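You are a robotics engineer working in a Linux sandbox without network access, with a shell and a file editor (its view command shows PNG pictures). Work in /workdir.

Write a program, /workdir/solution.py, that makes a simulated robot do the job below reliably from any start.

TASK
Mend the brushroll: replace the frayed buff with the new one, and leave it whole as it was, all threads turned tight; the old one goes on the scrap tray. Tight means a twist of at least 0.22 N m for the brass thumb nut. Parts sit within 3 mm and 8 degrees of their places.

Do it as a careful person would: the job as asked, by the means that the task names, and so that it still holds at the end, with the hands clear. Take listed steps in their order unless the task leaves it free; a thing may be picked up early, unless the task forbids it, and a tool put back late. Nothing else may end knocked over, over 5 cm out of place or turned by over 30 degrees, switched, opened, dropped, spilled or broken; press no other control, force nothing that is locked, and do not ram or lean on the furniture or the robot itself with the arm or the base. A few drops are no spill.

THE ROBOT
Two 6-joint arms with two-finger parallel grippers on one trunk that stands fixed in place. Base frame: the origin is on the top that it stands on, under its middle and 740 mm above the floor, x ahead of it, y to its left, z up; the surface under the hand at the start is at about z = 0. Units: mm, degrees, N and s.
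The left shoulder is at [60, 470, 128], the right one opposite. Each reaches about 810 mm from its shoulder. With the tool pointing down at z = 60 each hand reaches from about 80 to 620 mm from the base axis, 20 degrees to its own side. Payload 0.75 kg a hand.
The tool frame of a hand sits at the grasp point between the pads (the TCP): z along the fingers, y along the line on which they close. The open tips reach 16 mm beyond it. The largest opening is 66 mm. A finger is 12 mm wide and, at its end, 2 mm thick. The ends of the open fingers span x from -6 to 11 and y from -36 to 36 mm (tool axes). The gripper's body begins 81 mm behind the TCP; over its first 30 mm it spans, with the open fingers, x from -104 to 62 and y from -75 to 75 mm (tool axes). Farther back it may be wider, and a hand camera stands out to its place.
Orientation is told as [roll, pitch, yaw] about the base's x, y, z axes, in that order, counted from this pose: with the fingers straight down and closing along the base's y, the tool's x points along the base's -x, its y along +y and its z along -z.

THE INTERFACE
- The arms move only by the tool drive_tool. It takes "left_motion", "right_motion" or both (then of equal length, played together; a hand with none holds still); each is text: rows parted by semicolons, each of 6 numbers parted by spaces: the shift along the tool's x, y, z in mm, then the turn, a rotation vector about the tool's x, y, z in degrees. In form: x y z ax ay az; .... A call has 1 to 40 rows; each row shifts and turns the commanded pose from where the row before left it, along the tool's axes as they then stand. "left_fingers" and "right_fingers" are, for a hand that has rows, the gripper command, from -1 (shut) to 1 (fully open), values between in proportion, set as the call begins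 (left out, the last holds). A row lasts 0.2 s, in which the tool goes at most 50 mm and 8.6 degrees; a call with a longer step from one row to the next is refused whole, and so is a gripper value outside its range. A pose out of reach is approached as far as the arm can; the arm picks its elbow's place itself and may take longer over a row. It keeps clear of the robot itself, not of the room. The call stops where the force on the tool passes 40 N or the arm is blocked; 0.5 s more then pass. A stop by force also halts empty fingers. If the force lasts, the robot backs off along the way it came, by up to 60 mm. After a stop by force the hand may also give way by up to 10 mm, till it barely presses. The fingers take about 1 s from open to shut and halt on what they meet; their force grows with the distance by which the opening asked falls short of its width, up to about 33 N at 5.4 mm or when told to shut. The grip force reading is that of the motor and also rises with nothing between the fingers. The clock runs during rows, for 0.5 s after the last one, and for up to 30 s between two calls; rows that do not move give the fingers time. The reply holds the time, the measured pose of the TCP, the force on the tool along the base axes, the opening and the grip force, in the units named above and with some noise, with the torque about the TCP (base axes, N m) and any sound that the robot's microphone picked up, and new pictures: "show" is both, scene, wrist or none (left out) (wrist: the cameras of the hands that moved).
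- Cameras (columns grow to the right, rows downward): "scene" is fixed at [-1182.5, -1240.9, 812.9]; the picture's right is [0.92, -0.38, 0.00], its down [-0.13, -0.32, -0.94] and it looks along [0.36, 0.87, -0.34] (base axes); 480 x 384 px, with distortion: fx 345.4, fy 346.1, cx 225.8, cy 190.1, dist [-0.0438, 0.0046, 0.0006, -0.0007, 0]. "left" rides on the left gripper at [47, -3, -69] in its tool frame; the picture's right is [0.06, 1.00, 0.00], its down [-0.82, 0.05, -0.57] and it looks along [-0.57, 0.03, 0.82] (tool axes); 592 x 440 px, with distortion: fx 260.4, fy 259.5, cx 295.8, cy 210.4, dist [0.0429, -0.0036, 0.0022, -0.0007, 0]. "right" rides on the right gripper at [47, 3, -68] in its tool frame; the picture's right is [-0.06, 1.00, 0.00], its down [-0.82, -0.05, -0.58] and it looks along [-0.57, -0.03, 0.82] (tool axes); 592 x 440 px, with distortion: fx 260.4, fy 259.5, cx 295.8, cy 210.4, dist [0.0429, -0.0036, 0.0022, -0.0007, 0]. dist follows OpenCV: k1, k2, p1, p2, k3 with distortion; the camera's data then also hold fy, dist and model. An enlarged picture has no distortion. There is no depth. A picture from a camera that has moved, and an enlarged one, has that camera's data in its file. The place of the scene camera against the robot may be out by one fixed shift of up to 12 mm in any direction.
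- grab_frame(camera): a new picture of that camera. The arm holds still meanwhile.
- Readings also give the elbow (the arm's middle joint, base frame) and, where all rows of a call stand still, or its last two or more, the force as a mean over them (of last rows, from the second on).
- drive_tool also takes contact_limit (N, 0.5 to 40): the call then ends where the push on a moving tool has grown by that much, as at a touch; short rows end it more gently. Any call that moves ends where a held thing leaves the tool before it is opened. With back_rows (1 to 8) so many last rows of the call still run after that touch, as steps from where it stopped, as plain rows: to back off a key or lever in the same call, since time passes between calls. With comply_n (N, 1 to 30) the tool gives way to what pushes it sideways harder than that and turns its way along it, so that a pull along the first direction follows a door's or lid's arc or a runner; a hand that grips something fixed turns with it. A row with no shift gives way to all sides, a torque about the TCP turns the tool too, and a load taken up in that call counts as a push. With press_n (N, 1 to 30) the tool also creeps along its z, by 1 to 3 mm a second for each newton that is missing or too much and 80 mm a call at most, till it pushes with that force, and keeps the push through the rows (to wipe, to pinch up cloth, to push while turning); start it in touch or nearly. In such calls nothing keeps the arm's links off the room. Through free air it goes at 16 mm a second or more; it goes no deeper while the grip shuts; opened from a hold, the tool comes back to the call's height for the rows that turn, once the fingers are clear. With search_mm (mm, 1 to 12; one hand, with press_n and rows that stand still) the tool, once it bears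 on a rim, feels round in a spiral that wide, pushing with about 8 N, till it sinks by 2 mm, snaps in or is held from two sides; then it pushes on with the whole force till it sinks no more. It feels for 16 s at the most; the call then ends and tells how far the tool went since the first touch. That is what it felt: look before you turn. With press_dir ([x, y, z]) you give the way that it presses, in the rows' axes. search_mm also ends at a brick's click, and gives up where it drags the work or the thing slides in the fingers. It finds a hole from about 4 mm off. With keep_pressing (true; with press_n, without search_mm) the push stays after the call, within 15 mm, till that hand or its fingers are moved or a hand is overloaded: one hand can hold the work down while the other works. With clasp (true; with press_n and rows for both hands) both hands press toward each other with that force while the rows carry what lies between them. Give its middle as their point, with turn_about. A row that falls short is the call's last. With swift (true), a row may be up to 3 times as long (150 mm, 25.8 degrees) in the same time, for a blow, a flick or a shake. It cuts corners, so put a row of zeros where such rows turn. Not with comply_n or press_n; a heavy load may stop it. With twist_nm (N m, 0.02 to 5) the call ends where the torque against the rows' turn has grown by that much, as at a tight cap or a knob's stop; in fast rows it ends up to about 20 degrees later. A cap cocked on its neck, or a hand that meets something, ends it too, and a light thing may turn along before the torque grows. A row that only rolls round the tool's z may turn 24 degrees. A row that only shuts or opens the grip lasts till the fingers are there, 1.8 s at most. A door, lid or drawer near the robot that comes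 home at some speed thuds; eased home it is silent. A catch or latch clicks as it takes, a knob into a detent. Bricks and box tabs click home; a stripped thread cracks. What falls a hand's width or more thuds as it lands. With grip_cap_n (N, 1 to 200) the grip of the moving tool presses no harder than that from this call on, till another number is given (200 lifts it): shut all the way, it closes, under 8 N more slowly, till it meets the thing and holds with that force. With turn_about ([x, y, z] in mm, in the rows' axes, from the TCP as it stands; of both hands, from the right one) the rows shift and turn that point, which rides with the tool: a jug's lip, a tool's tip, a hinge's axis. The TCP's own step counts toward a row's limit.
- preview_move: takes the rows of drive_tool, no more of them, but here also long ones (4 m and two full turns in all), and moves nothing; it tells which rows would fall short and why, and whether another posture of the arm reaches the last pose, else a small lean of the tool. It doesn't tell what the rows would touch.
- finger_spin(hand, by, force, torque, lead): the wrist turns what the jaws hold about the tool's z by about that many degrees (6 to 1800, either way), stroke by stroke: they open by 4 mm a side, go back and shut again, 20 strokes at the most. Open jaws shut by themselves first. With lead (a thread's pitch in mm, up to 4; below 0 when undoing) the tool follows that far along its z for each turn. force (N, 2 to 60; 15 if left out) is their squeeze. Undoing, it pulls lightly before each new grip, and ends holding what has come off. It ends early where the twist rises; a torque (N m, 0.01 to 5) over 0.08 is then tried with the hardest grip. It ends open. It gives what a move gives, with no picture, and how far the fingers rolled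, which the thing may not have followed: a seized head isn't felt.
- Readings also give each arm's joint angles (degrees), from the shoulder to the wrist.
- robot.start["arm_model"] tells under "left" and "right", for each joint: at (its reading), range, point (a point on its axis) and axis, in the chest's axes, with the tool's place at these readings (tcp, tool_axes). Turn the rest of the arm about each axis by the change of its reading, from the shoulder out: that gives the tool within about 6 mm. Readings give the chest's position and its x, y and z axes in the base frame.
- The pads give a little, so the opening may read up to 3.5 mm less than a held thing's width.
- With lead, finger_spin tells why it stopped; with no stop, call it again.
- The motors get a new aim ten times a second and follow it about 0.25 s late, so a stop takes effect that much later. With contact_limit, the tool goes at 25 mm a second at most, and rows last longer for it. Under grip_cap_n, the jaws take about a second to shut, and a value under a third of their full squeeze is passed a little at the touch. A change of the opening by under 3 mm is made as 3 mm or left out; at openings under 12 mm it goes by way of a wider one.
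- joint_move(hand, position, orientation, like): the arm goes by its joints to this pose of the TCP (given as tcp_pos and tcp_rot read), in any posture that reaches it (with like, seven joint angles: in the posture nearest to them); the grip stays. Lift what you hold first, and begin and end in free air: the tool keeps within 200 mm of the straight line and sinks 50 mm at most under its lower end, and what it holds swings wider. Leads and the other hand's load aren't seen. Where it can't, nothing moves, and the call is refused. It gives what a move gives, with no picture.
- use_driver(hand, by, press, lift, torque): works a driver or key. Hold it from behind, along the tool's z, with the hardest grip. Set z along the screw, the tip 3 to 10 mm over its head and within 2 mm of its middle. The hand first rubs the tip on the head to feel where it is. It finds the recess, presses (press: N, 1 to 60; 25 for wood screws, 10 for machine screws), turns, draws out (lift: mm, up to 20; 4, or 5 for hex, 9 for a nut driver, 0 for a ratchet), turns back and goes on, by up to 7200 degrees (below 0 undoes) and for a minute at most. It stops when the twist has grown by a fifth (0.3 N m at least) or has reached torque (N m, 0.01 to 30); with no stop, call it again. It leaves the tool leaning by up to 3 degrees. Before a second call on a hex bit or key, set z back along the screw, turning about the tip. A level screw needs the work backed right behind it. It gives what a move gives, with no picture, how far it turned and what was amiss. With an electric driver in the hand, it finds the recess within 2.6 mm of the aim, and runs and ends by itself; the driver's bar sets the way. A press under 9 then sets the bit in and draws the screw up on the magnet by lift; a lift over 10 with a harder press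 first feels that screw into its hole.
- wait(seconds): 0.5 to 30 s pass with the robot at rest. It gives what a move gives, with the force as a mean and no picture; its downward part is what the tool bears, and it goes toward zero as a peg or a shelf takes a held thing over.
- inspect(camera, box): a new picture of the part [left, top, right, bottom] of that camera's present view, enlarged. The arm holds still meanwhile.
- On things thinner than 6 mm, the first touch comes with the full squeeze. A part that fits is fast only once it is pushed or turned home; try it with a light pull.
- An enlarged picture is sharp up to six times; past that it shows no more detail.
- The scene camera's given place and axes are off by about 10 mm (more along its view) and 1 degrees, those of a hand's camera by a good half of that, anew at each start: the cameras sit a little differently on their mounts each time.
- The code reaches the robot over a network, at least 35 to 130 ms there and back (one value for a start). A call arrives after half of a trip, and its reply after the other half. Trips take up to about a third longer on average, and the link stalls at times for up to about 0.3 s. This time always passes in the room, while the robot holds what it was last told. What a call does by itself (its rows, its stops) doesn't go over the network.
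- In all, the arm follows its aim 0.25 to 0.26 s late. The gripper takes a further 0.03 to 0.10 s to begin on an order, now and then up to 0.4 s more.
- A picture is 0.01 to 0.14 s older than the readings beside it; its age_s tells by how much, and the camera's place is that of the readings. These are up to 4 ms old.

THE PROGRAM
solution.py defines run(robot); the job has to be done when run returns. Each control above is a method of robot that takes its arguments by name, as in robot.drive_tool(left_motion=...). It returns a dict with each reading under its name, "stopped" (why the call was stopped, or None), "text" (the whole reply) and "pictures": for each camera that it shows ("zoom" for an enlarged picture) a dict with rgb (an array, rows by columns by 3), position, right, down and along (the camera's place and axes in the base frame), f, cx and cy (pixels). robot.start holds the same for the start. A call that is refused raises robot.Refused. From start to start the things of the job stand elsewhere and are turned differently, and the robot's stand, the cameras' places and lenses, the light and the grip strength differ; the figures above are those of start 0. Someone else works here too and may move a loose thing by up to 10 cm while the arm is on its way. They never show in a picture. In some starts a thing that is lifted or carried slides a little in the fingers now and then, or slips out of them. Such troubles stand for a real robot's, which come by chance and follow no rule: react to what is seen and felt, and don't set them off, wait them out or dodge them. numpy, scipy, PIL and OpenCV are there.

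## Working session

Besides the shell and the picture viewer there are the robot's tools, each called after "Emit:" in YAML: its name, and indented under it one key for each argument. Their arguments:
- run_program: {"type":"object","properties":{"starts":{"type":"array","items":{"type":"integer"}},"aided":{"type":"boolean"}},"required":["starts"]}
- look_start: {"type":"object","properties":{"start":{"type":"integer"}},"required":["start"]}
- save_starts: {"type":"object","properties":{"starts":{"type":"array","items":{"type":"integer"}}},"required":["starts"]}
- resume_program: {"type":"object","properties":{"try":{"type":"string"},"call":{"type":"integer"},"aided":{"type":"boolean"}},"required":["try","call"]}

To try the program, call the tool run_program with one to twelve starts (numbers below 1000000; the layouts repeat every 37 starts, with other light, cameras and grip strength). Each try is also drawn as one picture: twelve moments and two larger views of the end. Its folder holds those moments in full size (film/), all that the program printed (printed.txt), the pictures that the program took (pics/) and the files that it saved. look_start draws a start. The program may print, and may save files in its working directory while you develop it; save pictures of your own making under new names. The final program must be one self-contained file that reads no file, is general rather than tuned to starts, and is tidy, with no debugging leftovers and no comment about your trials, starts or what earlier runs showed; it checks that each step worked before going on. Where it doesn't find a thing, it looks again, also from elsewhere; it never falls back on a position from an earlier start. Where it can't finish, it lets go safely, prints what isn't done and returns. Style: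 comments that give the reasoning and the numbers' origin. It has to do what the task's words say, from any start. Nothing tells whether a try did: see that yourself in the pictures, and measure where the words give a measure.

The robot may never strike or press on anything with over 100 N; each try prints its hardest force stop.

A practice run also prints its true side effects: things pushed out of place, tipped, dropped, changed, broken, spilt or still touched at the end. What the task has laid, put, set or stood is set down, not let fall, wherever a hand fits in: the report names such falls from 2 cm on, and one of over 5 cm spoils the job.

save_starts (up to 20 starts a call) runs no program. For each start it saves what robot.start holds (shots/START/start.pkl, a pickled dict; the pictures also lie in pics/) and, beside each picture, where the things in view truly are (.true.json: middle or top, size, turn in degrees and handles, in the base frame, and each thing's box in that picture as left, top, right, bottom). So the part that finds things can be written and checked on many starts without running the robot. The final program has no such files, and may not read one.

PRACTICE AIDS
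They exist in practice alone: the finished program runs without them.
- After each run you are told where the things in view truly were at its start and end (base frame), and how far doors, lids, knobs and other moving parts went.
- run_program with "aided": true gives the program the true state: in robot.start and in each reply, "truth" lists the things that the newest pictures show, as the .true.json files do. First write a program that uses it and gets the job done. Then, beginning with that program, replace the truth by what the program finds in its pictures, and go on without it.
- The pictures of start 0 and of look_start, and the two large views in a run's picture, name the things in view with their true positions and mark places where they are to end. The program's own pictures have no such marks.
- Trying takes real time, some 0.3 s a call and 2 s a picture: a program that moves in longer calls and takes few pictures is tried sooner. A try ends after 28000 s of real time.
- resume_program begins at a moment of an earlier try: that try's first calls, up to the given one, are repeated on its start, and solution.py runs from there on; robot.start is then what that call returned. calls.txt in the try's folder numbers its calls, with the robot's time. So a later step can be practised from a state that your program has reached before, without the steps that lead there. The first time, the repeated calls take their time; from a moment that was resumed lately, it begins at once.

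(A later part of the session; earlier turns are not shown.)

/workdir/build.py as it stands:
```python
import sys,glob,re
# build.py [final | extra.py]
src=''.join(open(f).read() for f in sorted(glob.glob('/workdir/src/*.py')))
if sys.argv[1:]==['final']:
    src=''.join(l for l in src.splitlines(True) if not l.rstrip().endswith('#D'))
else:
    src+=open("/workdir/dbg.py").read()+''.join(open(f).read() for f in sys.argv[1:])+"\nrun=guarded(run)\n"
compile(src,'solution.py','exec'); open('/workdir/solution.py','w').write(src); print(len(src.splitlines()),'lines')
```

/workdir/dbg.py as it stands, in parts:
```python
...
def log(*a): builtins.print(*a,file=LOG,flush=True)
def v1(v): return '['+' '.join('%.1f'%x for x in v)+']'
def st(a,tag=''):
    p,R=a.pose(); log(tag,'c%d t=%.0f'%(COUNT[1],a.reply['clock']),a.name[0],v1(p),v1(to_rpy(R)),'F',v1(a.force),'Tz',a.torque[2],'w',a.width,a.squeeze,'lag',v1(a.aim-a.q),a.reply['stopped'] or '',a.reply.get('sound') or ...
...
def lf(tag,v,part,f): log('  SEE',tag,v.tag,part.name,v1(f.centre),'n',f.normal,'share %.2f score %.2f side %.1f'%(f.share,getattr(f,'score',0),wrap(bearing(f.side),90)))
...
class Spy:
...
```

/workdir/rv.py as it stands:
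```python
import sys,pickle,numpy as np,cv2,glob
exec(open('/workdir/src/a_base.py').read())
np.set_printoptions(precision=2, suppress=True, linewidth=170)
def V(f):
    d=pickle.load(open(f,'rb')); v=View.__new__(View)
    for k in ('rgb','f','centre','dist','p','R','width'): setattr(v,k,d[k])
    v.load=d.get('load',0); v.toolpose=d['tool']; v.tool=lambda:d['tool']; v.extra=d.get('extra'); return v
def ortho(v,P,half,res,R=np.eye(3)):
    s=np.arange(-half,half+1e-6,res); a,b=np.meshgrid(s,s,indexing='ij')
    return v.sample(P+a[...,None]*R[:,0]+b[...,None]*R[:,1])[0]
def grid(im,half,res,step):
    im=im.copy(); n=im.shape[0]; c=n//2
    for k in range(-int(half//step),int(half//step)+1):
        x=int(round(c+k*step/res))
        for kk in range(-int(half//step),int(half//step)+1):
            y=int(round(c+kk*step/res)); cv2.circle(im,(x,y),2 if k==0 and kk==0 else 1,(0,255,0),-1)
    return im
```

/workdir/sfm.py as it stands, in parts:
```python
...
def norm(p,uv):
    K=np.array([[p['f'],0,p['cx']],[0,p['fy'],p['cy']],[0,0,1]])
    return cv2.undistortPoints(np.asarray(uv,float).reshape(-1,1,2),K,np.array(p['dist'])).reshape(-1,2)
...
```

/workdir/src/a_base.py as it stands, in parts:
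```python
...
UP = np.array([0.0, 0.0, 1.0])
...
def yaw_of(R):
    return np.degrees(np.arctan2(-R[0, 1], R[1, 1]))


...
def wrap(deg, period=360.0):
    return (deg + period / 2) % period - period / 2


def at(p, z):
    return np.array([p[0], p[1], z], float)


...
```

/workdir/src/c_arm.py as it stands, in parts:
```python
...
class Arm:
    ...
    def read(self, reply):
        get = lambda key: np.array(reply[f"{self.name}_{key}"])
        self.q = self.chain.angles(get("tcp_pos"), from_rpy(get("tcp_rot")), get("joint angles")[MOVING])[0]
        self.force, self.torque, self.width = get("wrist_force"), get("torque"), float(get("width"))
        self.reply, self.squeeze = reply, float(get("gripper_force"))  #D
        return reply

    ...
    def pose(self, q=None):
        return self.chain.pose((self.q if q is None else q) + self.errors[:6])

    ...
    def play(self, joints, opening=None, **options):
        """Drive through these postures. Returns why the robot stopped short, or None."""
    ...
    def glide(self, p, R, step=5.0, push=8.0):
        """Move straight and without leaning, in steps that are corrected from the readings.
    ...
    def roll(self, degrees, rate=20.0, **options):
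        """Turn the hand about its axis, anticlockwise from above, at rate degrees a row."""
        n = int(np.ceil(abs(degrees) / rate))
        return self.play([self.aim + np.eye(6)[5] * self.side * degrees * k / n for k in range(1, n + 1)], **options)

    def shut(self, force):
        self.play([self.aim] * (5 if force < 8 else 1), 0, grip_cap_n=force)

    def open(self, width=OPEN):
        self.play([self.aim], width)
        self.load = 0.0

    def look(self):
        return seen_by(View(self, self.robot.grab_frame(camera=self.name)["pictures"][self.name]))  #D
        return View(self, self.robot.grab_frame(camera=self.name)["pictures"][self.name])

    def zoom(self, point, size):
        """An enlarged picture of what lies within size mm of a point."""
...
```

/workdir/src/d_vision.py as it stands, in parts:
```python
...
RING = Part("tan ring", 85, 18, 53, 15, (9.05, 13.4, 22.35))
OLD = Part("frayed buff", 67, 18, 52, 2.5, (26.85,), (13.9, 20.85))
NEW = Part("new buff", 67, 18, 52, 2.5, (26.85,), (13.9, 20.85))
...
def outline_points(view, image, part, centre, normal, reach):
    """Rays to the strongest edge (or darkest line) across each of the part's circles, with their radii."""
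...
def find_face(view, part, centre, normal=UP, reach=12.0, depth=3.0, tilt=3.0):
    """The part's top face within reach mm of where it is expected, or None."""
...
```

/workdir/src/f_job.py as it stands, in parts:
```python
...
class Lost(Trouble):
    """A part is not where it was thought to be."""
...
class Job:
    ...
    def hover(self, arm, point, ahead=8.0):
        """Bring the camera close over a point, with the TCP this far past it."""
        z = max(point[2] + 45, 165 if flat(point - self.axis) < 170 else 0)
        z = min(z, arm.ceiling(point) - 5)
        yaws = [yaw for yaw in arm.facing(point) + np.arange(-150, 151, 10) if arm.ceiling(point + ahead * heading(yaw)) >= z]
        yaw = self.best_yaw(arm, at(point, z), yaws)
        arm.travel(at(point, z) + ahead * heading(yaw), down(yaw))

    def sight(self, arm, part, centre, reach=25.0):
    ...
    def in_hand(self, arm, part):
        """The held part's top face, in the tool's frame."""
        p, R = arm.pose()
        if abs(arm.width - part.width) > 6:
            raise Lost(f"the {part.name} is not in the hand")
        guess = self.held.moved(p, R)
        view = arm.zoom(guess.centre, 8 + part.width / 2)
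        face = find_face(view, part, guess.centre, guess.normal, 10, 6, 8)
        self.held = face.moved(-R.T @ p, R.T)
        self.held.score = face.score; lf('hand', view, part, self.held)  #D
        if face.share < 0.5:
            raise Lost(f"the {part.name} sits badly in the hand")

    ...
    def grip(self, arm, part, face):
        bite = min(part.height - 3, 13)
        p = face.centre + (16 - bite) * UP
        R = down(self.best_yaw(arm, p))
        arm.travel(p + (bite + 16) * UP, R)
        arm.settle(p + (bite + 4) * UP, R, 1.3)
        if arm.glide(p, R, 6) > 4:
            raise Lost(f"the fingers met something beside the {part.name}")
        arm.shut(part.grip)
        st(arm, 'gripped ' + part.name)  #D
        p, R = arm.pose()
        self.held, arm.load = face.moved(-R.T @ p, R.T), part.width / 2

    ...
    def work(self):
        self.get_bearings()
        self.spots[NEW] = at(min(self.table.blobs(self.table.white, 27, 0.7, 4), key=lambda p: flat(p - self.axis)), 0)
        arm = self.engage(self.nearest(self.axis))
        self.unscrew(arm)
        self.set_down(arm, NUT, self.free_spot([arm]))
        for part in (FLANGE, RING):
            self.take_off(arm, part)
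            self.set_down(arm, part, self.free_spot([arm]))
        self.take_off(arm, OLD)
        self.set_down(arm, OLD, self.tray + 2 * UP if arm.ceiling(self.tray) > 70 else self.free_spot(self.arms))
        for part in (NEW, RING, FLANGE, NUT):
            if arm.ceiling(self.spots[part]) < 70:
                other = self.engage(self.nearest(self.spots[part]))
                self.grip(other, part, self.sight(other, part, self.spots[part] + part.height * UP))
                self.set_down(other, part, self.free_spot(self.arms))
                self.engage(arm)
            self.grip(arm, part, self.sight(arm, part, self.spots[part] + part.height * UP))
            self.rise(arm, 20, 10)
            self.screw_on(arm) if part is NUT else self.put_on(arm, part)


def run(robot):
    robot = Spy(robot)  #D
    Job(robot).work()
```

View /workdir/m1.png

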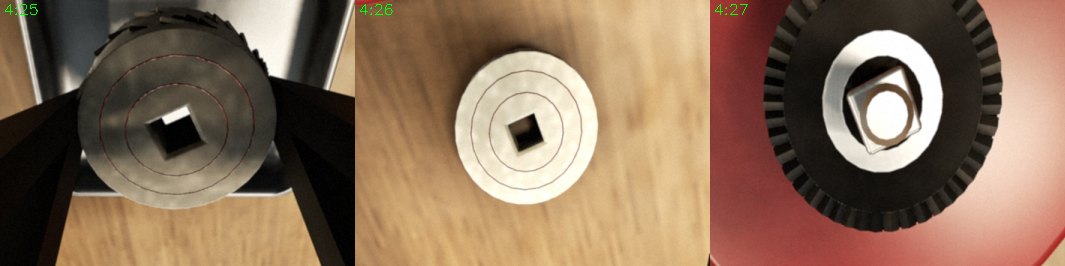

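```bash
cd /workdir && ./lg 017_start4 XX | grep -A38 "gripped frayed" | sed 's/TRUE frayed buff/T/; s/glide//' | awk '{printf "%s%s", $0, (/^ T /?"":"\n")}'
```

```text
gripped frayed buff c178 t=290 r [194.9 -90.9 87.2] [-0.2 -0.0 70.5] F [0.2 -0.7 3.4] Tz -0.01 w 51.3 1.6 
 T [193.0, -90.0, 81.0] -87.0 0  c179 t=291 r [194.8 -90.9 92.1] [-0.3 0.1 70.5] F [0.0 2.5 -1.5] Tz 0.0 w 49.6 9.9 
 T [193.0, -90.0, 84.0] -87.0 0  c180 t=292 r [194.8 -90.7 95.9] [-0.2 -0.2 70.5] F [0.2 0.1 -2.8] Tz -0.05 w 49.6 3.8 
 T [193.0, -90.0, 91.0] -87.0 0  c181 t=293 r [195.0 -91.2 102.5] [-0.2 -0.1 70.5] F [0.6 -0.5 -2.5] Tz -0.04 w 49.6 3.8 
 T [193.0, -90.0, 94.0] -87.0 0  c182 t=294 r [194.6 -91.6 105.8] [-0.3 0.1 70.5] F [-1.1 1.1 -2.2] Tz 0.01 w 49.6 3.7 
 T [193.0, -90.0, 99.0] -87.0 0  c183 t=295 r [194.7 -91.4 111.1] [-0.2 0.1 70.5] F [-0.5 0.8 -2.3] Tz -0.01 w 49.6 3.8 
 T [193.0, -90.0, 105.0] -86.0 0  c184 t=296 r [194.6 -91.3 116.3] [-0.3 0.2 70.5] F [-0.5 0.6 -2.0] Tz 0.0 w 49.6 3.3 
 T [193.0, -90.0, 109.0] -86.0 0  c185 t=297 r [194.6 -91.6 121.5] [-0.2 0.1 70.5] F [0.1 0.3 -2.4] Tz 0.01 w 49.6 3.7 
 T [193.0, -90.0, 114.0] -86.0 0  c186 t=298 r [194.4 -91.3 126.3] [-0.2 0.2 70.5] F [-0.4 0.3 -3.1] Tz 0.02 w 49.6 4.0 
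 T [193.0, -90.0, 119.0] -86.0 0  c187 t=299 r [194.7 -91.1 130.9] [-0.3 0.2 70.5] F [0.0 0.2 -1.8] Tz 0.04 w 49.6 3.3 
 T [193.0, -90.0, 124.0] -86.0 0  c188 t=300 r [194.4 -91.3 136.3] [-0.3 -0.0 70.5] F [0.6 0.5 -2.7] Tz 0.01 w 49.6 4.0 
 T [193.0, -90.0, 130.0] -86.0 0  c189 t=301 r [194.6 -91.5 141.8] [-0.3 -0.0 70.5] F [1.1 0.8 -2.4] Tz 0.04 w 49.6 3.9 
 T [193.0, -90.0, 135.0] -86.0 0  c190 t=302 r [194.5 -91.2 146.4] [-0.3 -0.0 70.5] F [0.3 0.4 -2.0] Tz 0.03 w 49.6 4.4 
 T [193.0, -90.0, 139.0] -86.0 0  c191 t=303 r [194.5 -91.3 151.0] [-0.3 0.1 70.5] F [0.7 0.9 -1.4] Tz 0.01 w 49.6 3.5 
 T [193.0, -90.0, 144.0] -86.0 0  c192 t=304 r [194.6 -91.4 155.9] [-0.3 -0.0 70.5] F [-0.1 1.0 -1.9] Tz -0.01 w 49.6 3.5 
 T [370.0, -99.0, 47.0] -67.0 1 SEE hand v025 frayed buff [-2.6 0.7 7.6] n [ 0.09 0. -1. ] share 0.96 score 0.55 side -23.3
 T [372.0, -100.0, 41.0] -67.0 2  c195 t=310 r [374.0 -101.5 54.1] [-0.3 2.0 89.4] F [-3.1 -3.9 0.6] Tz 0.08 w 49.6 4.2 
 T [372.0, -99.0, 33.0] -67.0 3  c196 t=310 r [373.0 -100.6 45.7] [-0.3 2.8 89.7] F [-2.2 -2.3 0.3] Tz 0.02 w 49.6 4.0 
 T [371.0, -100.0, 24.0] -67.0 4  c197 t=311 r [372.4 -101.9 36.2] [-0.0 3.9 89.6] F [-2.2 -3.8 0.5] Tz 0.04 w 49.6 3.7 
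 T [369.0, -101.0, 15.0] -67.0 5  c198 t=312 r [371.1 -102.7 28.0] [0.1 5.0 89.7] F [-2.3 -4.2 0.9] Tz 0.07 w 49.6 3.7 
```

```bash
cd /workdir && cat > t7.py <<'EOF'
from rv import *
for n in ('b_calib','d_vision'): exec(open(f'src/{n}.py').read())
v=V('runs/017_start4/v025.pkl'); p,R=v.toolpose
f=find_face(v,OLD,p+R@[0,0,3.],-R[:,2],10,6,8)
image = cv2.GaussianBlur(np.sqrt(v.rgb.astype(np.float32) + 4), (0, 0), 1.0)
rays,radii=outline_points(v,image,OLD,f.centre,f.normal,.7); e=(v.p-p)@R; d=rays@R
for z in (2.3,3.3):
  P=(e+d*((z-e[2])/d[:,2:]))[:,:2]
  for r in (13.9,20.85,26.85):
    Q=P[radii==r]; s=least_squares(lambda x:np.linalg.norm((Q-x[:2])/x[2:4],axis=1)-r,[0,0,1,1],loss='soft_l1',f_scale=.1); print(z,r,np.round(s.x[:2],2),np.round(s.x[2:]*100,1),np.median(abs(s.fun)))
EOF
python t7.py
```

```text
2.3 13.9 [0.32 0.4 ] [99.2 93.4] 0.045543119915310015
2.3 20.85 [0.3  0.41] [99.1 93.3] 0.0647529755877212
2.3 26.85 [0.05 0.38] [98.6 93.5] 0.07128491247780744
3.3 13.9 [-0.31  0.43] [100.5  94.6] 0.04554311896148455
3.3 20.85 [-0.33  0.45] [100.4  94.5] 0.06475297169421346
3.3 26.85 [-0.58  0.41] [99.9 94.7] 0.07128491757637967
```

```bash
cd /workdir && python - <<'EOF'
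s=open('src/f_job.py').read()
s=s.replace('''        face = find_face(view, part, guess.centre, guess.normal, 10, 6, 8)
''','''        if part.seams:
            # A buff is squashed to the jaws' width; stretching space across the jaws makes it round again.
            squash = R @ np.diag([1, min((arm.width + 0.8) / 53.6, 1), 1]) @ R.T
            view.p, view.R = p + np.linalg.solve(squash, view.p - p), squash @ view.R
        face = find_face(view, part, guess.centre, guess.normal, 10, 6, 8)
''')
s=s.replace('''        arm.shut(part.grip)
''','''        arm.shut(part.grip, 51.5 if part.seams else 0)
        if abs(arm.width - part.width) > 4:
            arm.open()
            raise Lost(f"the {part.name} is not in the hand")
''')
s=s.replace('''        if arm.glide(p, R, 6) > 4:''','''        if face.centre[2] < 50:
            view = arm.zoom(face.centre, 8 + part.width / 2)
            again = find_face(view, part, face.centre, reach=3)
            lf('again', view, part, again)  #D
            if again.share < 0.4:
                raise Lost(f"the {part.name} has been moved")
        if arm.glide(p, R, 6) > 4:''')
s=s.replace('''            self.grip(arm, part, self.sight(arm, part, self.spots[part] + part.height * UP))
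''','''            try:
                self.grip(arm, part, self.sight(arm, part, self.spots[part] + part.height * UP))
            except Lost:
                self.hover(arm, at(self.spots[part], 150))
                face = find_face(arm.look(), part, at(self.spots[part], part.height), reach=110, depth=1)
                self.grip(arm, part, self.sight(arm, part, face.centre))
''')
open('src/f_job.py','w').write(s)
s=open('src/c_arm.py').read()
s=s.replace('''    def shut(self, force):
        self.play([self.aim] * (5 if force < 8 else 1), 0, grip_cap_n=force)''','''    def shut(self, force, width=0.0):
        self.play([self.aim], width, grip_cap_n=force)''')
open('src/c_arm.py','w').write(s)
EOF
sed -i 's/18, 52, 2.5, (/18, 52, 15, (/' src/d_vision.py; python build.py
```

```text
981 lines
```

Emit:
run_program:
  starts: [4]
  aided: true

```text
start 4: the program ran to its end; ended at 501 s after 357 calls; force stops 0; side effects: roll nut is still touched; picture: runs/018_start4/film.png
truly, at the start (base frame, mm): brushroll stand middle [193.0, -90.0, 65.0], turned -89.0 degrees; black bristle ring middle [193.0, -90.0, 40.0], turned -89.0 degrees; black bristle ring middle [193.0, -90.0, 58.0], turned -89.0 degrees; buff middle [159.0, 35.0, 9.0], turned -81.0 degrees; tan bristle ring middle [193.0, -90.0, 94.0], turned -89.0 degrees; clamping flange middle [193.0, -90.0, 109.0], turned -89.0 degrees; brass thumb nut middle [193.0, -90.0, 124.0], turned -89.0 degrees; frayed buff middle [193.0, -90.0, 76.0], turned -89.0 degrees; scrap tray middle [367.0, -98.0, 12.0], turned -93.0 degrees; fir cut-out middle [259.0, 457.0, 59.0], turned -87.0 degrees; forest cut-out middle [346.0, 432.0, 58.0], turned -87.0 degrees; shortbread middle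 [371.0, -468.0, 10.0], turned -2.0 degrees; flameless candle middle [351.0, 603.0, 23.0], turned -87.0 degrees; forest scene leaflet middle [503.0, 641.0, 133.0], turned -87.0 degrees; slotted scene base middle [220.0, 625.0, 15.0], turned -87.0 degrees; gift box leaflet middle [558.0, -302.0, 133.0], turned 93.0 degrees
truly, at the end (base frame, mm): brushroll stand middle [193.0, -90.0, 65.0], turned -89.0 degrees; black bristle ring middle [193.0, -90.0, 40.0], turned -89.0 degrees; black bristle ring middle [193.0, -89.0, 58.0], turned -89.0 degrees; buff middle [194.0, -90.0, 76.0], turned -90.0 degrees; tan bristle ring middle [193.0, -90.0, 94.0], turned -92.0 degrees; clamping flange middle [193.0, -90.0, 109.0], turned -92.0 degrees; brass thumb nut middle [193.0, -90.0, 132.0], turned -64.0 degrees; frayed buff middle [370.0, -98.0, 13.0], turned -67.0 degrees; scrap tray middle [367.0, -98.0, 12.0], turned -93.0 degrees; fir cut-out middle [259.0, 457.0, 59.0], turned -87.0 degrees; moose cut-out middle [178.0, 400.0, 41.0], turned -87.0 degrees; forest cut-out middle [346.0, 432.0, 58.0], turned -87.0 degrees; slotted scene base middle [220.0, 625.0, 15.0], turned -87.0 degrees; flameless candle middle [351.0, 603.0, 23.0], turned -87.0 degrees; brushroll leaflet middle [543.0, 200.0, 133.0], turned -83.0 degrees; forest scene leaflet middle [503.0, 641.0, 133.0], turned -87.0 degrees
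```

```bash
cd /workdir && ./lg 018_start4 | tail -42; ./lg 018_start4 "TRUE" | grep -B15 "put on new" | cut -c8-90
```

```text
 SEE sight v024 frayed buff [194.0 -91.1 84.9] n [-0.01 -0.01 1. ] share 0.91 score 0.70 side -2.0
 settled 2 [-0.35 0.13 0.33]
 TEXT c176 stopped in row 1 (right hand): the held thing left the tool; the commanded pose is now the measured one
STOPPED c176 t=291 r [194.6 -91.1 88.4] [-0.1 -0.1 70.6] F [0.5 -1.5 2.5] Tz 0.01 w 50.7 2.9 stopped in row 1 (right hand): the held thing left the to
gripped frayed buff c176 t=291 r [194.6 -91.1 88.4] [-0.1 -0.1 70.6] F [0.5 -1.5 2.5] Tz 0.01 w 50.7 2.9 stopped in row 1 (right hand): the held thing
 SEE hand v025 frayed buff [0.5 0.4 4.3] n [ 0.03 0.01 -1. ] share 0.95 score 0.57 side -22.7
set down frayed buff c198 t=315 r [372.1 -99.7 26.5] [0.3 1.2 89.7] F [-0.8 -1.1 6.2] Tz 0.0 w 50.7 3.2 
 SEE sight v026 new buff [160.6 33.9 18.3] n [0. 0. 1.] share 1.00 score 0.93 side 8.8
 settled 1 [ 0.46 -0.41 0.63]
 SEE again v027 new buff [161.1 33.2 17.9] n [-0. 0. 1.] share 0.99 score 0.89 side 8.3
gripped new buff c214 t=336 r [161.4 34.1 21.0] [-0.0 0.0 88.9] F [0.8 0.7 2.3] Tz -0.01 w 52.0 3.0 
 SEE tip v028 spindle's tip [194.4 -90.7 130.0] n [-0. -0. 1.] share 1.00 score 0.97 side 1.0
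 SEE hand v029 new buff [0.1 0.4 4.6] n [ 0.03 0. -1. ] share 0.99 score 0.81 side -8.8
 settled 0 [-0.53 -0.16 0.45]
put on new buff short -0.9 c240 t=364 r [194.7 -91.1 88.7] [0.2 1.8 79.3] F [0.4 -0.3 1.5] Tz 0.03 w 52.0 1.4 
 SEE sight v031 tan ring [169.9 -261.8 19.3] n [0. 0.01 1. ] share 0.98 score 0.72 side -5.7
 settled 1 [-0.39 0.37 -0.46]
 SEE again v032 tan ring [169.8 -261.9 19.2] n [-0. 0. 1.] share 1.00 score 0.74 side -5.2
gripped tan ring c257 t=383 r [168.9 -262.0 21.2] [0.1 0.1 62.4] F [-0.3 -0.2 5.6] Tz -0.05 w 52.4 12.8 
 SEE tip v033 spindle's tip [194.3 -90.6 130.0] n [ 0. -0. 1.] share 1.00 score 0.97 side 1.0
 SEE hand v034 tan ring [-0.5 0.4 2.5] n [ 0. 0. -1.] share 0.99 score 0.75 side -22.8
 settled 1 [-0.37 0.22 -0.64]
put on tan ring short 0.7 c278 t=407 r [194.4 -91.8 106.2] [-0.0 0.0 65.1] F [0.0 -2.0 3.0] Tz -0.02 w 52.4 12.7 
 SEE sight v036 flange [250.1 -245.9 13.6] n [0.01 0.01 1. ] share 1.00 score 0.99 side -19.8
 settled 1 [0.13 0.46 0.52]
 SEE again v037 flange [249.3 -247.0 17.0] n [0.06 0.09 0.99] share 0.31 score 0.12 side 12.5
 SEE sight v039 flange [256.8 -309.0 13.4] n [ 0. -0. 1.] share 1.00 score 0.97 side -20.0
 settled 1 [ 0.33 -0.07 -0.02]
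 SEE again v040 flange [256.8 -308.8 13.0] n [0. 0. 1.] share 1.00 score 0.98 side -20.2
gripped flange c306 t=441 r [256.0 -308.9 19.0] [-0.0 0.3 39.9] F [0.6 0.3 1.6] Tz 0.05 w 40.8 19.9 
 SEE tip v041 spindle's tip [194.2 -90.6 130.0] n [-0. -0. 1.] share 1.00 score 0.97 side -0.3
 SEE hand v042 flange [-1.1 0.7 6.4] n [ 0.01 0.01 -1. ] share 0.96 score 0.85 side -27.3
 settled 1 [-0.26 -0.46 -0.28]
put on flange short 0.3 c324 t=462 r [194.5 -92.2 121.8] [0.9 0.4 60.6] F [0.8 0.0 1.6] Tz 0.02 w 40.5 19.0 
 SEE sight v044 thumb nut [92.7 -219.6 19.5] n [-0. -0. 1.] share 1.00 score 0.96 side 4.3
 settled 1 [ 0.57 -0.57 0.34]
 SEE again v045 thumb nut [93.4 -219.8 18.7] n [-0. 0. 1.] share 1.00 score 0.92 side 3.5
gripped thumb nut c341 t=483 r [92.9 -219.7 21.6] [-0.3 0.0 72.7] F [-0.2 0.3 0.3] Tz 0.03 w 32.3 22.9 
 SEE tip v046 spindle's tip [194.3 -90.7 130.0] n [ 0. -0. 1.] share 1.00 score 0.93 side -1.7
 SEE hand v047 thumb nut [0.1 0.3 2.4] n [-0.01 -0. -1. ] share 0.99 score 0.83 side 21.6
 settled 1 [ 0.12 0.24 -0.34]
nut on, short 2.5 c356 t=501 r [194.5 -91.1 143.8] [-0.2 -0.4 70.5] F [-0.4 -2.7 7.3] Tz 0.02 w 32.3 22.4 
d 0 [-0.53 -0.16 0.45]
c227 t=351 r [194.1 -91.2 151.9] [0.0 1.3 79.4] F [0.9 0.0 1.4] Tz -0.02 w 52.0 2.1
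c228 t=352 r [194.3 -90.6 147.5] [0.0 1.3 79.4] F [-0.6 -0.1 1.2] Tz -0.02 w 52.0 2
c229 t=353 r [194.1 -91.0 142.6] [0.0 1.3 79.4] F [0.0 0.0 1.2] Tz 0.02 w 52.0 2.1 
c230 t=354 r [194.3 -90.1 138.2] [0.0 1.3 79.4] F [0.3 0.6 0.9] Tz 0.01 w 52.0 2.0 
c231 t=355 r [194.2 -90.6 133.3] [0.0 1.3 79.5] F [-0.6 0.6 2.1] Tz -0.02 w 52.0 1.
c232 t=356 r [194.7 -90.5 129.0] [-0.1 1.0 79.4] F [2.2 1.5 2.1] Tz -0.01 w 51.7 1.
c233 t=357 r [194.7 -90.7 124.8] [-0.1 1.0 79.4] F [0.6 1.1 1.0] Tz -0.03 w 52.0 1.
c234 t=358 r [194.9 -91.2 117.1] [0.2 1.8 79.3] F [0.4 0.1 1.6] Tz 0.04 w 51.7 1.6 
c235 t=359 r [194.8 -91.1 113.1] [0.2 1.6 79.3] F [0.6 1.4 0.7] Tz 0.03 w 52.0 2.2 
c236 t=360 r [194.9 -91.2 108.0] [0.2 1.6 79.3] F [1.0 0.8 1.9] Tz -0.02 w 52.0 2.0
c237 t=361 r [195.1 -90.7 103.3] [0.2 1.7 79.3] F [1.0 0.0 1.5] Tz 0.04 w 52.0 1.7 
c238 t=362 r [194.9 -91.1 98.6] [0.2 1.7 79.3] F [-0.3 0.3 1.3] Tz 0.01 w 52.0 1.7 
c239 t=363 r [194.9 -91.1 93.3] [0.2 1.7 79.3] F [0.7 0.4 1.9] Tz 0.0 w 52.0 2.1 
c240 t=364 r [194.7 -91.1 88.7] [0.2 1.8 79.3] F [0.4 -0.3 1.5] Tz 0.03 w 52.0 1.4 
new buff short -0.9 c240 t=364 r [194.7 -91.1 88.7] [0.2 1.8 79.3] F [0.4 -0.3 1.5]
```

```bash
cd /workdir && cat > e12.py <<'EOF'
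REPLAY=('018_start4',357)
def run(robot):
    robot=Spy(robot); j=Job(robot); j.work(); a=j.arms[1]; log('=====',COUNT)
    a.roll(-150-a.side*a.aim[5]); st(a,'first')
    a.play([a.q+a.lags.mean(0)]); a.open(46); st(a,'open'); p,R=a.pose(); a.glide(at(p,139),R)
    for k in range(10):
        a.roll(150-a.side*a.aim[5],23); a.shut(10)
        s=a.roll(-300,10,twist_nm=0.15); st(a,'run %d'%k)
        if s: break
        a.open(46)
    a.shut(200); st(a,'hard')
    for k in range(24):
        a.roll(-1.5); a.play([a.aim]*3); log(k,'%.2f %.2f'%(a.q[5],a.aim[5]-a.q[5]),a.torque,a.width,a.squeeze)
    log(a.reply['text'])
EOF
python build.py e12.py
```

```text
995 lines
```

Emit:
resume_program:
  try: "018_start4"
  call: 357
  aided: true

```text
start 4: the program ran to its end; ended at 678 s after 80 calls; force stops 0; side effects: roll nut is still touched; picture: runs/019_start4/film.png
truly, at the start (base frame, mm): brushroll stand middle [193.0, -90.0, 65.0], turned -89.0 degrees; black bristle ring middle [193.0, -90.0, 40.0], turned -89.0 degrees; black bristle ring middle [193.0, -90.0, 58.0], turned -89.0 degrees; buff middle [159.0, 35.0, 9.0], turned -81.0 degrees; tan bristle ring middle [193.0, -90.0, 94.0], turned -89.0 degrees; clamping flange middle [193.0, -90.0, 109.0], turned -89.0 degrees; brass thumb nut middle [193.0, -90.0, 124.0], turned -89.0 degrees; frayed buff middle [193.0, -90.0, 76.0], turned -89.0 degrees; scrap tray middle [367.0, -98.0, 12.0], turned -93.0 degrees; fir cut-out middle [259.0, 457.0, 59.0], turned -87.0 degrees; forest cut-out middle [346.0, 432.0, 58.0], turned -87.0 degrees; shortbread middle [371.0, -468.0, 10.0], turned -2.0 degrees; flameless candle middle [351.0, 603.0, 23.0], turned -87.0 degrees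; forest scene leaflet middle [503.0, 641.0, 133.0], turned -87.0 degrees; slotted scene base middle [220.0, 625.0, 15.0], turned -87.0 degrees; gift box leaflet middle [558.0, -302.0, 133.0], turned 93.0 degrees
truly, at the end (base frame, mm): brushroll stand middle [194.0, -90.0, 65.0], turned -89.0 degrees; black bristle ring middle [193.0, -90.0, 40.0], turned -89.0 degrees; black bristle ring middle [193.0, -90.0, 58.0], turned -89.0 degrees; buff middle [194.0, -91.0, 76.0], turned -91.0 degrees; tan bristle ring middle [193.0, -91.0, 94.0], turned -91.0 degrees; clamping flange middle [193.0, -91.0, 109.0], turned -91.0 degrees; brass thumb nut middle [194.0, -90.0, 124.0], turned -85.0 degrees; frayed buff middle [370.0, -98.0, 13.0], turned -67.0 degrees; scrap tray middle [367.0, -98.0, 12.0], turned -93.0 degrees; fir cut-out middle [259.0, 457.0, 59.0], turned -87.0 degrees; moose cut-out middle [178.0, 400.0, 41.0], turned -87.0 degrees; forest cut-out middle [346.0, 432.0, 58.0], turned -87.0 degrees; slotted scene base middle [220.0, 625.0, 15.0], turned -87.0 degrees; flameless candle middle [351.0, 603.0, 23.0], turned -87.0 degrees; brushroll leaflet middle [543.0, 200.0, 133.0], turned -83.0 degrees; forest scene leaflet middle [503.0, 641.0, 133.0], turned -87.0 degrees
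```

```bash
cd /workdir && ./lg 019_start4 "glide\|TRUE [tcf]\|TRUE buff" | sed -n '/=====/,$p' | sed 's/TRUE brass thumb//'
```

```text
===== [48, 357]
  nut [193.0, -90.0, 131.0] 144.0 0
first c358 t=528 r [194.7 -91.1 142.9] [0.5 0.3 -80.9] F [-1.3 -2.3 5.2] Tz 0.05 w 32.3 22.3 
open c360 t=530 r [194.7 -91.1 142.9] [0.5 0.3 -81.0] F [-0.4 -0.9 -0.5] Tz -0.01 w 46.2 0.0 
  nut [193.0, -90.0, 130.0] -155.0 0
run 0 c364 t=545 r [194.4 -91.6 139.3] [0.7 0.4 -81.1] F [0.1 0.8 -0.4] Tz 0.09 w 32.6 9.9 
  nut [193.0, -90.0, 130.0] -156.0 0
  nut [193.0, -90.0, 129.0] -95.0 0
run 1 c368 t=560 r [194.4 -91.4 138.5] [0.5 0.5 -81.1] F [-0.8 1.7 0.4] Tz 0.09 w 32.6 9.5 
  nut [193.0, -90.0, 128.0] -35.0 0
run 2 c372 t=573 r [194.6 -91.6 138.1] [0.7 0.4 -80.7] F [1.4 0.5 -0.5] Tz 0.08 w 32.6 10.0 
  nut [193.0, -90.0, 127.0] 25.0 0
run 3 c376 t=587 r [194.5 -91.6 137.9] [0.6 0.4 -81.1] F [0.5 0.5 0.4] Tz 0.06 w 32.6 9.5 
  nut [193.0, -90.0, 126.0] 85.0 0
run 4 c380 t=602 r [194.5 -92.6 137.8] [0.4 0.2 -81.0] F [-0.1 -0.5 -0.1] Tz 0.07 w 32.6 9.2 
  nut [193.0, -90.0, 126.0] 84.0 0
  nut [193.0, -90.0, 126.0] 85.0 0
  nut [193.0, -90.0, 125.0] 145.0 0
run 5 c384 t=616 r [194.4 -92.0 137.7] [0.6 0.3 -80.9] F [0.0 2.3 0.2] Tz 0.06 w 32.6 9.9 
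  nut [193.0, -90.0, 125.0] 144.0 0
  nut [193.0, -90.0, 124.0] -67.0 0
STOPPED c388 t=630 r [193.6 -91.5 137.4] [0.3 -0.5 3.5] F [-0.8 0.8 0.4] Tz -0.1 w 33.0 10.5 stopped in row 23 (right hand): the torque grew by the am
run 6 c388 t=630 r [193.6 -91.5 137.4] [0.3 -0.5 3.5] F [-0.8 0.8 0.4] Tz -0.1 w 33.0 10.5 stopped in row 23 (right hand): the torque grew by the amou
hard c389 t=631 r [193.6 -91.5 137.4] [0.3 -0.5 3.6] F [-0.1 1.7 0.4] Tz -0.12 w 32.3 31.5 
0 65.92 1.10 [-0.08 0.07 0.23] 32.3 31.0
  nut [193.0, -90.0, 124.0] -69.0 0
1 67.41 1.10 [-0.15 0.08 0.24] 32.3 31.3
  nut [193.0, -90.0, 124.0] -70.0 0
2 68.82 1.19 [-0.17 0.08 0.27] 32.3 31.3
  nut [193.0, -90.0, 124.0] -72.0 0
3 70.50 1.01 [-0.32 0.08 0.06] 32.3 31.5
  nut [193.0, -90.0, 124.0] -74.0 0
4 72.04 0.97 [-0.25 0.08 0.09] 32.3 31.4
  nut [193.0, -90.0, 124.0] -75.0 0
5 73.90 0.61 [-0.19 0.08 0.08] 32.3 31.4
  nut [193.0, -90.0, 124.0] -76.0 0
6 74.73 1.28 [-0.21 0.09 0.31] 32.3 31.5
  nut [193.0, -90.0, 124.0] -77.0 0
7 75.92 1.59 [-0.12 0.06 0.38] 32.3 31.7
  nut [193.0, -90.0, 124.0] -78.0 0
8 77.14 1.87 [-0.33 -0.06 0.38] 32.3 30.6
  nut [193.0, -90.0, 124.0] -79.0 0
9 78.80 1.72 [ 0.03 -0.13 0.44] 32.3 31.5
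  nut [193.0, -90.0, 124.0] -80.0 0
10 80.36 1.65 [-0.23 -0.02 0.26] 32.3 31.6
11 82.00 1.51 [-0.21 0.08 0.34] 32.6 32.1
12 83.73 1.28 [-0.12 0.07 0.31] 32.6 32.8
  nut [193.0, -90.0, 124.0] -81.0 0
13 85.11 1.40 [-0.36 0.07 0.36] 32.6 32.5
14 86.67 1.34 [-0.13 0.06 0.34] 32.6 32.6
15 87.83 1.68 [ 0.04 -0.1 0.34] 32.6 32.8
  nut [193.0, -90.0, 124.0] -82.0 0
16 90.21 0.80 [-0.38 0.1 0.04] 32.6 32.1
  nut [193.0, -90.0, 124.0] -84.0 0
17 91.52 0.99 [-0.19 0.07 0.12] 32.6 31.9
18 92.98 1.04 [-0.22 0.09 0.07] 32.6 32.0
19 94.57 0.94 [-0.16 0.09 0.18] 32.3 31.7
20 95.91 1.10 [-0.17 0.07 0.19] 32.0 30.8
21 96.98 1.53 [-0.02 0.05 0.15] 32.0 29.9
22 98.61 1.40 [-0.13 0.08 0.19] 32.0 30.1
  nut [193.0, -90.0, 124.0] -85.0 0
 TRUE brushroll stand [194.0, -90.0, 65.0] -89.0 0
  nut [194.0, -90.0, 124.0] -85.0 0
23 100.12 1.39 [-0.2 0.21 0.15] 31.6 29.5
clock: 678.3
left_tcp_pos: [231.7, 378.5, 279.9]
left_tcp_rot: [0.5, 0.1, -0.7]
left_wrist_force: [-0.2, -0.7, -0.4]
left_mean force: [-0.14, -0.5, 0.17]
left_torque: [0.01, -0.04, -0.01]
left_width: 66.0
left_gripper_force: 0.0
left_joint angles: [28.4, -29.9, 0.0, 108.0, -0.3, 102.3, 27.6]
left_elbow: [-26.0, 517.0, 418.1]
right_tcp_pos: [188.8, -87.7, 136.3]
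right_tcp_rot: [0.9, -0.1, -28.6]
right_wrist_force: [0.1, 5.5, 0.5]
right_mean force: [0.7, 4.79, -0.02]
right_torque: [-0.2, 0.21, 0.15]
right_width: 31.6
right_gripper_force: 29.5
right_joint angles: [71.5, 9.9, 0.0, 95.0, -0.2, 74.2, 100.1]
right_elbow: [95.0, -365.1, 413.1]
right joints allow a turn about the tool's z of: [70.0, -270.0]
chest position: [0.0, -0.0, 128.0]
chest axes: [[1.0, 0.0, 0.0], [0.0, 1.0, 0.0], [0.0, 0.0, 1.0]]
```

```bash
cd /workdir && python - <<'EOF'
s=open('e12.py').read()
s=s.replace("('018_start4',357)","('019_start4',389)")
s=s[:s.index("    for k in range(24)")]+'''    log('#####')
    def step(d):
        a.roll(d); T=[a.torque[2]]; Q=[a.q[5]]
        for i in range(4): a.read(robot.wait(seconds=.5)); T.append(a.torque[2]); Q.append(a.q[5])
        log(d,'q %.1f~%.2f lag %.2f'%(a.q[5],np.ptp(Q),a.aim[5]-a.q[5]),np.array(T),a.width,robot.last['brass thumb nut'][1],robot.last['brushroll stand'][1])
    for k in range(8): step(-2)
    for k in range(18): step(1.5)
'''
open('e12.py','w').write(s)
EOF
python build.py e12.py
```

```text
999 lines
```

Emit:
resume_program:
  try: "019_start4"
  call: 389
  aided: true

```text
start 4: the program ran to its end; ended at 786 s after 130 calls; force stops 0; side effects: roll nut is still touched; picture: runs/020_start4/film.png
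truly, at the start (base frame, mm): brushroll stand middle [193.0, -90.0, 65.0], turned -89.0 degrees; black bristle ring middle [193.0, -90.0, 40.0], turned -89.0 degrees; black bristle ring middle [193.0, -90.0, 58.0], turned -89.0 degrees; buff middle [159.0, 35.0, 9.0], turned -81.0 degrees; tan bristle ring middle [193.0, -90.0, 94.0], turned -89.0 degrees; clamping flange middle [193.0, -90.0, 109.0], turned -89.0 degrees; brass thumb nut middle [193.0, -90.0, 124.0], turned -89.0 degrees; frayed buff middle [193.0, -90.0, 76.0], turned -89.0 degrees; scrap tray middle [367.0, -98.0, 12.0], turned -93.0 degrees; fir cut-out middle [259.0, 457.0, 59.0], turned -87.0 degrees; forest cut-out middle [346.0, 432.0, 58.0], turned -87.0 degrees; shortbread middle [371.0, -468.0, 10.0], turned -2.0 degrees; flameless candle middle [351.0, 603.0, 23.0], turned -87.0 degrees; forest scene leaflet middle [503.0, 641.0, 133.0], turned -87.0 degrees; slotted scene base middle [220.0, 625.0, 15.0], turned -87.0 degrees; gift box leaflet middle [558.0, -302.0, 133.0], turned 93.0 degrees
truly, at the end (base frame, mm): brushroll stand middle [193.0, -90.0, 65.0], turned -89.0 degrees; black bristle ring middle [193.0, -90.0, 40.0], turned -89.0 degrees; black bristle ring middle [193.0, -90.0, 58.0], turned -88.0 degrees; buff middle [193.0, -90.0, 76.0], turned -90.0 degrees; tan bristle ring middle [193.0, -90.0, 94.0], turned -90.0 degrees; clamping flange middle [193.0, -91.0, 109.0], turned -89.0 degrees; brass thumb nut middle [193.0, -90.0, 124.0], turned -63.0 degrees; frayed buff middle [370.0, -98.0, 13.0], turned -67.0 degrees; scrap tray middle [367.0, -98.0, 12.0], turned -93.0 degrees; fir cut-out middle [259.0, 457.0, 59.0], turned -87.0 degrees; moose cut-out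 middle [178.0, 400.0, 41.0], turned -87.0 degrees; forest cut-out middle [346.0, 432.0, 58.0], turned -87.0 degrees; slotted scene base middle [220.0, 625.0, 15.0], turned -87.0 degrees; flameless candle middle [351.0, 603.0, 23.0], turned -87.0 degrees; brushroll leaflet middle [543.0, 200.0, 133.0], turned -83.0 degrees; forest scene leaflet middle [503.0, 641.0, 133.0], turned -87.0 degrees
```

```bash
cd /workdir && ./lg 020_start4 "glide\|TRUE" | sed -n '/#####/,$p'; tail -2 runs/019_start4/calls.txt | cut -c1-100
```

```text
#####
-2 q 66.4~0.40 lag 1.09 [0.28 0.22 0.22 0.17 0.17] 32.3 -68.0 -89.0
-2 q 68.7~0.40 lag 0.80 [0.32 0.28 0.21 0.15 0.17] 32.3 -71.0 -89.0
-2 q 70.5~0.10 lag 1.02 [0.08 0.06 0.07 0.11 0.08] 32.3 -72.0 -89.0
-2 q 72.6~0.00 lag 0.90 [0.14 0.08 0.02 0.06 0.1 ] 32.3 -75.0 -89.0
-2 q 74.7~0.10 lag 0.78 [0.09 0.1 0.11 0.07 0.07] 32.3 -77.0 -89.0
-2 q 76.3~0.00 lag 1.17 [0.11 0.07 0.07 0.1 0.07] 32.3 -79.0 -89.0
-2 q 78.6~0.00 lag 0.87 [0.1 0.06 0.09 0.08 0.04] 32.3 -81.0 -89.0
-2 q 80.5~0.08 lag 0.98 [0.16 0.09 0.06 0.11 0.12] 32.3 -83.0 -89.0
1.5 q 79.9~0.10 lag 0.15 [-0.13 -0.1 -0.09 -0.07 -0.07] 32.3 -83.0 -89.0
1.5 q 78.5~0.30 lag -0.01 [-0.29 -0.24 -0.18 -0.16 -0.11] 32.3 -83.0 -89.0
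1.5 q 77.1~0.40 lag -0.05 [-0.38 -0.28 -0.2 -0.18 -0.16] 32.3 -82.0 -89.0
1.5 q 75.5~0.40 lag -0.04 [-0.37 -0.3 -0.28 -0.21 -0.12] 32.3 -82.0 -89.0
1.5 q 74.1~0.48 lag -0.05 [-0.44 -0.3 -0.28 -0.21 -0.2 ] 32.3 -81.0 -89.0
1.5 q 72.5~0.60 lag 0.01 [-0.43 -0.32 -0.27 -0.21 -0.17] 32.3 -80.0 -89.0
1.5 q 71.1~0.50 lag -0.10 [-0.44 -0.28 -0.23 -0.14 -0.16] 32.3 -79.0 -89.0
1.5 q 69.6~0.51 lag -0.11 [-0.4 -0.35 -0.24 -0.2 -0.15] 32.3 -78.0 -89.0
1.5 q 68.0~0.50 lag 0.00 [-0.33 -0.32 -0.22 -0.22 -0.16] 32.3 -76.0 -89.0
1.5 q 66.5~0.40 lag 0.01 [-0.32 -0.31 -0.21 -0.15 -0.15] 32.3 -75.0 -89.0
1.5 q 64.9~0.39 lag 0.08 [-0.31 -0.24 -0.18 -0.14 -0.13] 32.3 -73.0 -89.0
1.5 q 63.4~0.31 lag 0.09 [-0.24 -0.21 -0.15 -0.15 -0.14] 32.3 -72.0 -89.0
1.5 q 61.8~0.30 lag 0.20 [-0.24 -0.17 -0.15 -0.15 -0.12] 32.3 -70.0 -89.0
1.5 q 60.2~0.20 lag 0.31 [-0.17 -0.2 -0.12 -0.13 -0.14] 32.3 -69.0 -89.0
1.5 q 58.8~0.40 lag 0.18 [-0.2 -0.15 -0.12 -0.13 -0.18] 32.3 -67.0 -89.0
1.5 q 57.2~0.61 lag 0.29 [-0.26 -0.19 -0.16 -0.13 -0.15] 32.3 -66.0 -89.0
1.5 q 56.1~0.20 lag -0.10 [-0.25 -0.17 -0.14 -0.12 -0.11] 32.3 -64.0 -89.0
1.5 q 54.5~0.20 lag 0.01 [-0.2 -0.11 -0.14 -0.15 -0.13] 32.3 -63.0 -89.0
436 677.1 s drive_tool
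437 678.3 s drive_tool
```

```bash
cd /workdir && python - <<'EOF'
s=open('e12.py').read()
s=s[:s.index("    def step(d)")]+'''    a.roll(40,5); a.open(46); a.shut(200)
    for T in (0.12,0.16,0.2,0.25,0.3,0.3,0.35,0.4,0.4,0.5,0.6,0.7,0.9):
        q0=a.q[5]; t0=a.torque[2]; s=a.roll(-40,1,twist_nm=T)
        log(T,'t0',t0,'dq %.1f'%(a.q[5]-q0),a.torque,a.width,robot.last['brass thumb nut'],robot.last['brushroll stand'][1],(s or '')[:60])
        a.open(46); a.play([a.q+a.lags.mean(0)]); a.shut(200)
'''
open('e12.py','w').write(s)
EOF
python build.py e12.py
```

```text
998 lines
```

Emit:
resume_program:
  try: "019_start4"
  call: 389
  aided: true

```text
start 4: the program ran to its end; ended at 760 s after 55 calls; force stops 0; side effects: none; picture: runs/021_start4/film.png
truly, at the start (base frame, mm): brushroll stand middle [193.0, -90.0, 65.0], turned -89.0 degrees; black bristle ring middle [193.0, -90.0, 40.0], turned -89.0 degrees; black bristle ring middle [193.0, -90.0, 58.0], turned -89.0 degrees; buff middle [159.0, 35.0, 9.0], turned -81.0 degrees; tan bristle ring middle [193.0, -90.0, 94.0], turned -89.0 degrees; clamping flange middle [193.0, -90.0, 109.0], turned -89.0 degrees; brass thumb nut middle [193.0, -90.0, 124.0], turned -89.0 degrees; frayed buff middle [193.0, -90.0, 76.0], turned -89.0 degrees; scrap tray middle [367.0, -98.0, 12.0], turned -93.0 degrees; fir cut-out middle [259.0, 457.0, 59.0], turned -87.0 degrees; forest cut-out middle [346.0, 432.0, 58.0], turned -87.0 degrees; shortbread middle [371.0, -468.0, 10.0], turned -2.0 degrees; flameless candle middle [351.0, 603.0, 23.0], turned -87.0 degrees; forest scene leaflet middle [503.0, 641.0, 133.0], turned -87.0 degrees; slotted scene base middle [220.0,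 625.0, 15.0], turned -87.0 degrees; gift box leaflet middle [558.0, -302.0, 133.0], turned 93.0 degrees
truly, at the end (base frame, mm): brushroll stand middle [200.0, -93.0, 65.0], turned -95.0 degrees; black bristle ring middle [200.0, -93.0, 40.0], turned -95.0 degrees; black bristle ring middle [200.0, -93.0, 58.0], turned -95.0 degrees; buff middle [200.0, -94.0, 76.0], turned -97.0 degrees; tan bristle ring middle [200.0, -94.0, 94.0], turned -97.0 degrees; clamping flange middle [200.0, -94.0, 109.0], turned -97.0 degrees; brass thumb nut middle [200.0, -93.0, 124.0], turned -133.0 degrees; frayed buff middle [370.0, -98.0, 13.0], turned -67.0 degrees; scrap tray middle [367.0, -98.0, 12.0], turned -93.0 degrees; fir cut-out middle [259.0, 457.0, 59.0], turned -87.0 degrees; moose cut-out middle [178.0, 400.0, 41.0], turned -87.0 degrees; forest cut-out middle [346.0, 432.0, 58.0], turned -87.0 degrees; slotted scene base middle [220.0, 625.0, 15.0], turned -87.0 degrees; flameless candle middle [351.0, 603.0, 23.0], turned -87.0 degrees; brushroll leaflet middle [543.0, 200.0, 133.0], turned -83.0 degrees; forest scene leaflet middle [503.0, 641.0, 133.0], turned -87.0 degrees
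```

```bash
cd /workdir && ./lg 021_start4 "glide\|TRUE\|STOPPED" | sed -n '/#####/,$p'
```

```text
#####
0.12 t0 0.02 dq 33.5 [-0.17 0.01 -0.06] 32.3 ([193.0, -90.0, 124.0], -62.0, 0) -89.0 stopped in row 35 (right hand): the torque grew by the amoun
0.16 t0 0.05 dq 4.4 [-0.14 0.04 -0.01] 32.3 ([193.0, -90.0, 124.0], -66.0, 0) -89.0 stopped in row 6 (right hand): the torque grew by the amount
0.2 t0 -0.02 dq 1.2 [-0.01 0. -0.24] 32.0 ([193.0, -90.0, 124.0], -67.0, 0) -89.0 stopped in row 4 (right hand): the torque grew by the amount
0.25 t0 -0.06 dq 1.8 [-0.14 0.02 -0.1 ] 32.0 ([193.0, -90.0, 124.0], -69.0, 0) -89.0 stopped in row 4 (right hand): the torque grew by the amount
0.3 t0 -0.04 dq 3.3 [-0.05 0.06 -0.11] 32.0 ([193.0, -90.0, 124.0], -71.0, 0) -89.0 stopped in row 5 (right hand): the torque grew by the amount
0.3 t0 -0.02 dq 2.1 [-0.03 0.01 -0.29] 32.0 ([193.0, -90.0, 124.0], -72.0, 0) -89.0 stopped in row 4 (right hand): the torque grew by the amount
0.35 t0 -0.07 dq 4.3 [ 0.09 -0.02 -0.17] 32.3 ([193.0, -90.0, 124.0], -74.0, 0) -89.0 stopped in row 7 (right hand): the torque grew by the amount
0.4 t0 -0.07 dq 4.5 [-0.07 -0.02 -0.24] 32.3 ([193.0, -90.0, 124.0], -76.0, 0) -89.0 stopped in row 7 (right hand): the torque grew by the amount
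0.4 t0 -0.05 dq 1.7 [ 0.12 0. -0.05] 32.3 ([193.0, -90.0, 124.0], -76.0, 0) -89.0 stopped in row 4 (right hand): the torque grew by the amount
0.5 t0 -0.04 dq 39.2 [ 0.21 -0.08 0.29] 23.5 ([200.0, -94.0, 125.0], -86.0, 0) -96.0 
 TEXT c433 stopped in row 4 (right hand): the held thing left the tool; the commanded pose is now the measured one
0.6 t0 -0.04 dq 2.5 [-0.03 0.03 0.05] 0.0 ([201.0, -94.0, 124.0], -76.0, 0) -96.0 stopped in row 4 (right hand): the held thing left the tool;
0.7 t0 -0.04 dq 39.4 [-0.02 0. 0.05] 0.0 ([201.0, -94.0, 124.0], -76.0, 0) -96.0 
0.9 t0 -0.05 dq 20.6 [-0.04 0. 0.01] 0.0 ([200.0, -93.0, 124.0], -106.0, 0) -95.0 
```

```bash
cd /workdir && python - <<'EOF'
s=open('e12.py').read()
s=s[:s.index("    a.roll(40,5)")]+'''    def burst(d,rate):
        a.roll(d,rate); t=a.torque[2]; w=a.width; a.play([a.aim]); t2=a.torque[2]; a.open(40)
        log(d,rate,t,t2,w,v1(a.pose()[0]),robot.last['brass thumb nut'][1]-robot.last['brushroll stand'][1],robot.last['brushroll stand'])
        a.roll(wrap(robot.last['brass thumb nut'][1]-yaw_of(a.pose()[1])-ph,30)+1e-3); a.shut(200)
    ph=-67-3.6
    for k in range(8): burst(-6,6)
    for k in range(6): burst(-10,10)
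    for k in range(4): burst(-10,2)
    for k in range(12): burst(10,10)
'''
open('e12.py','w').write(s)
EOF
python build.py e12.py
```

```text
1002 lines
```

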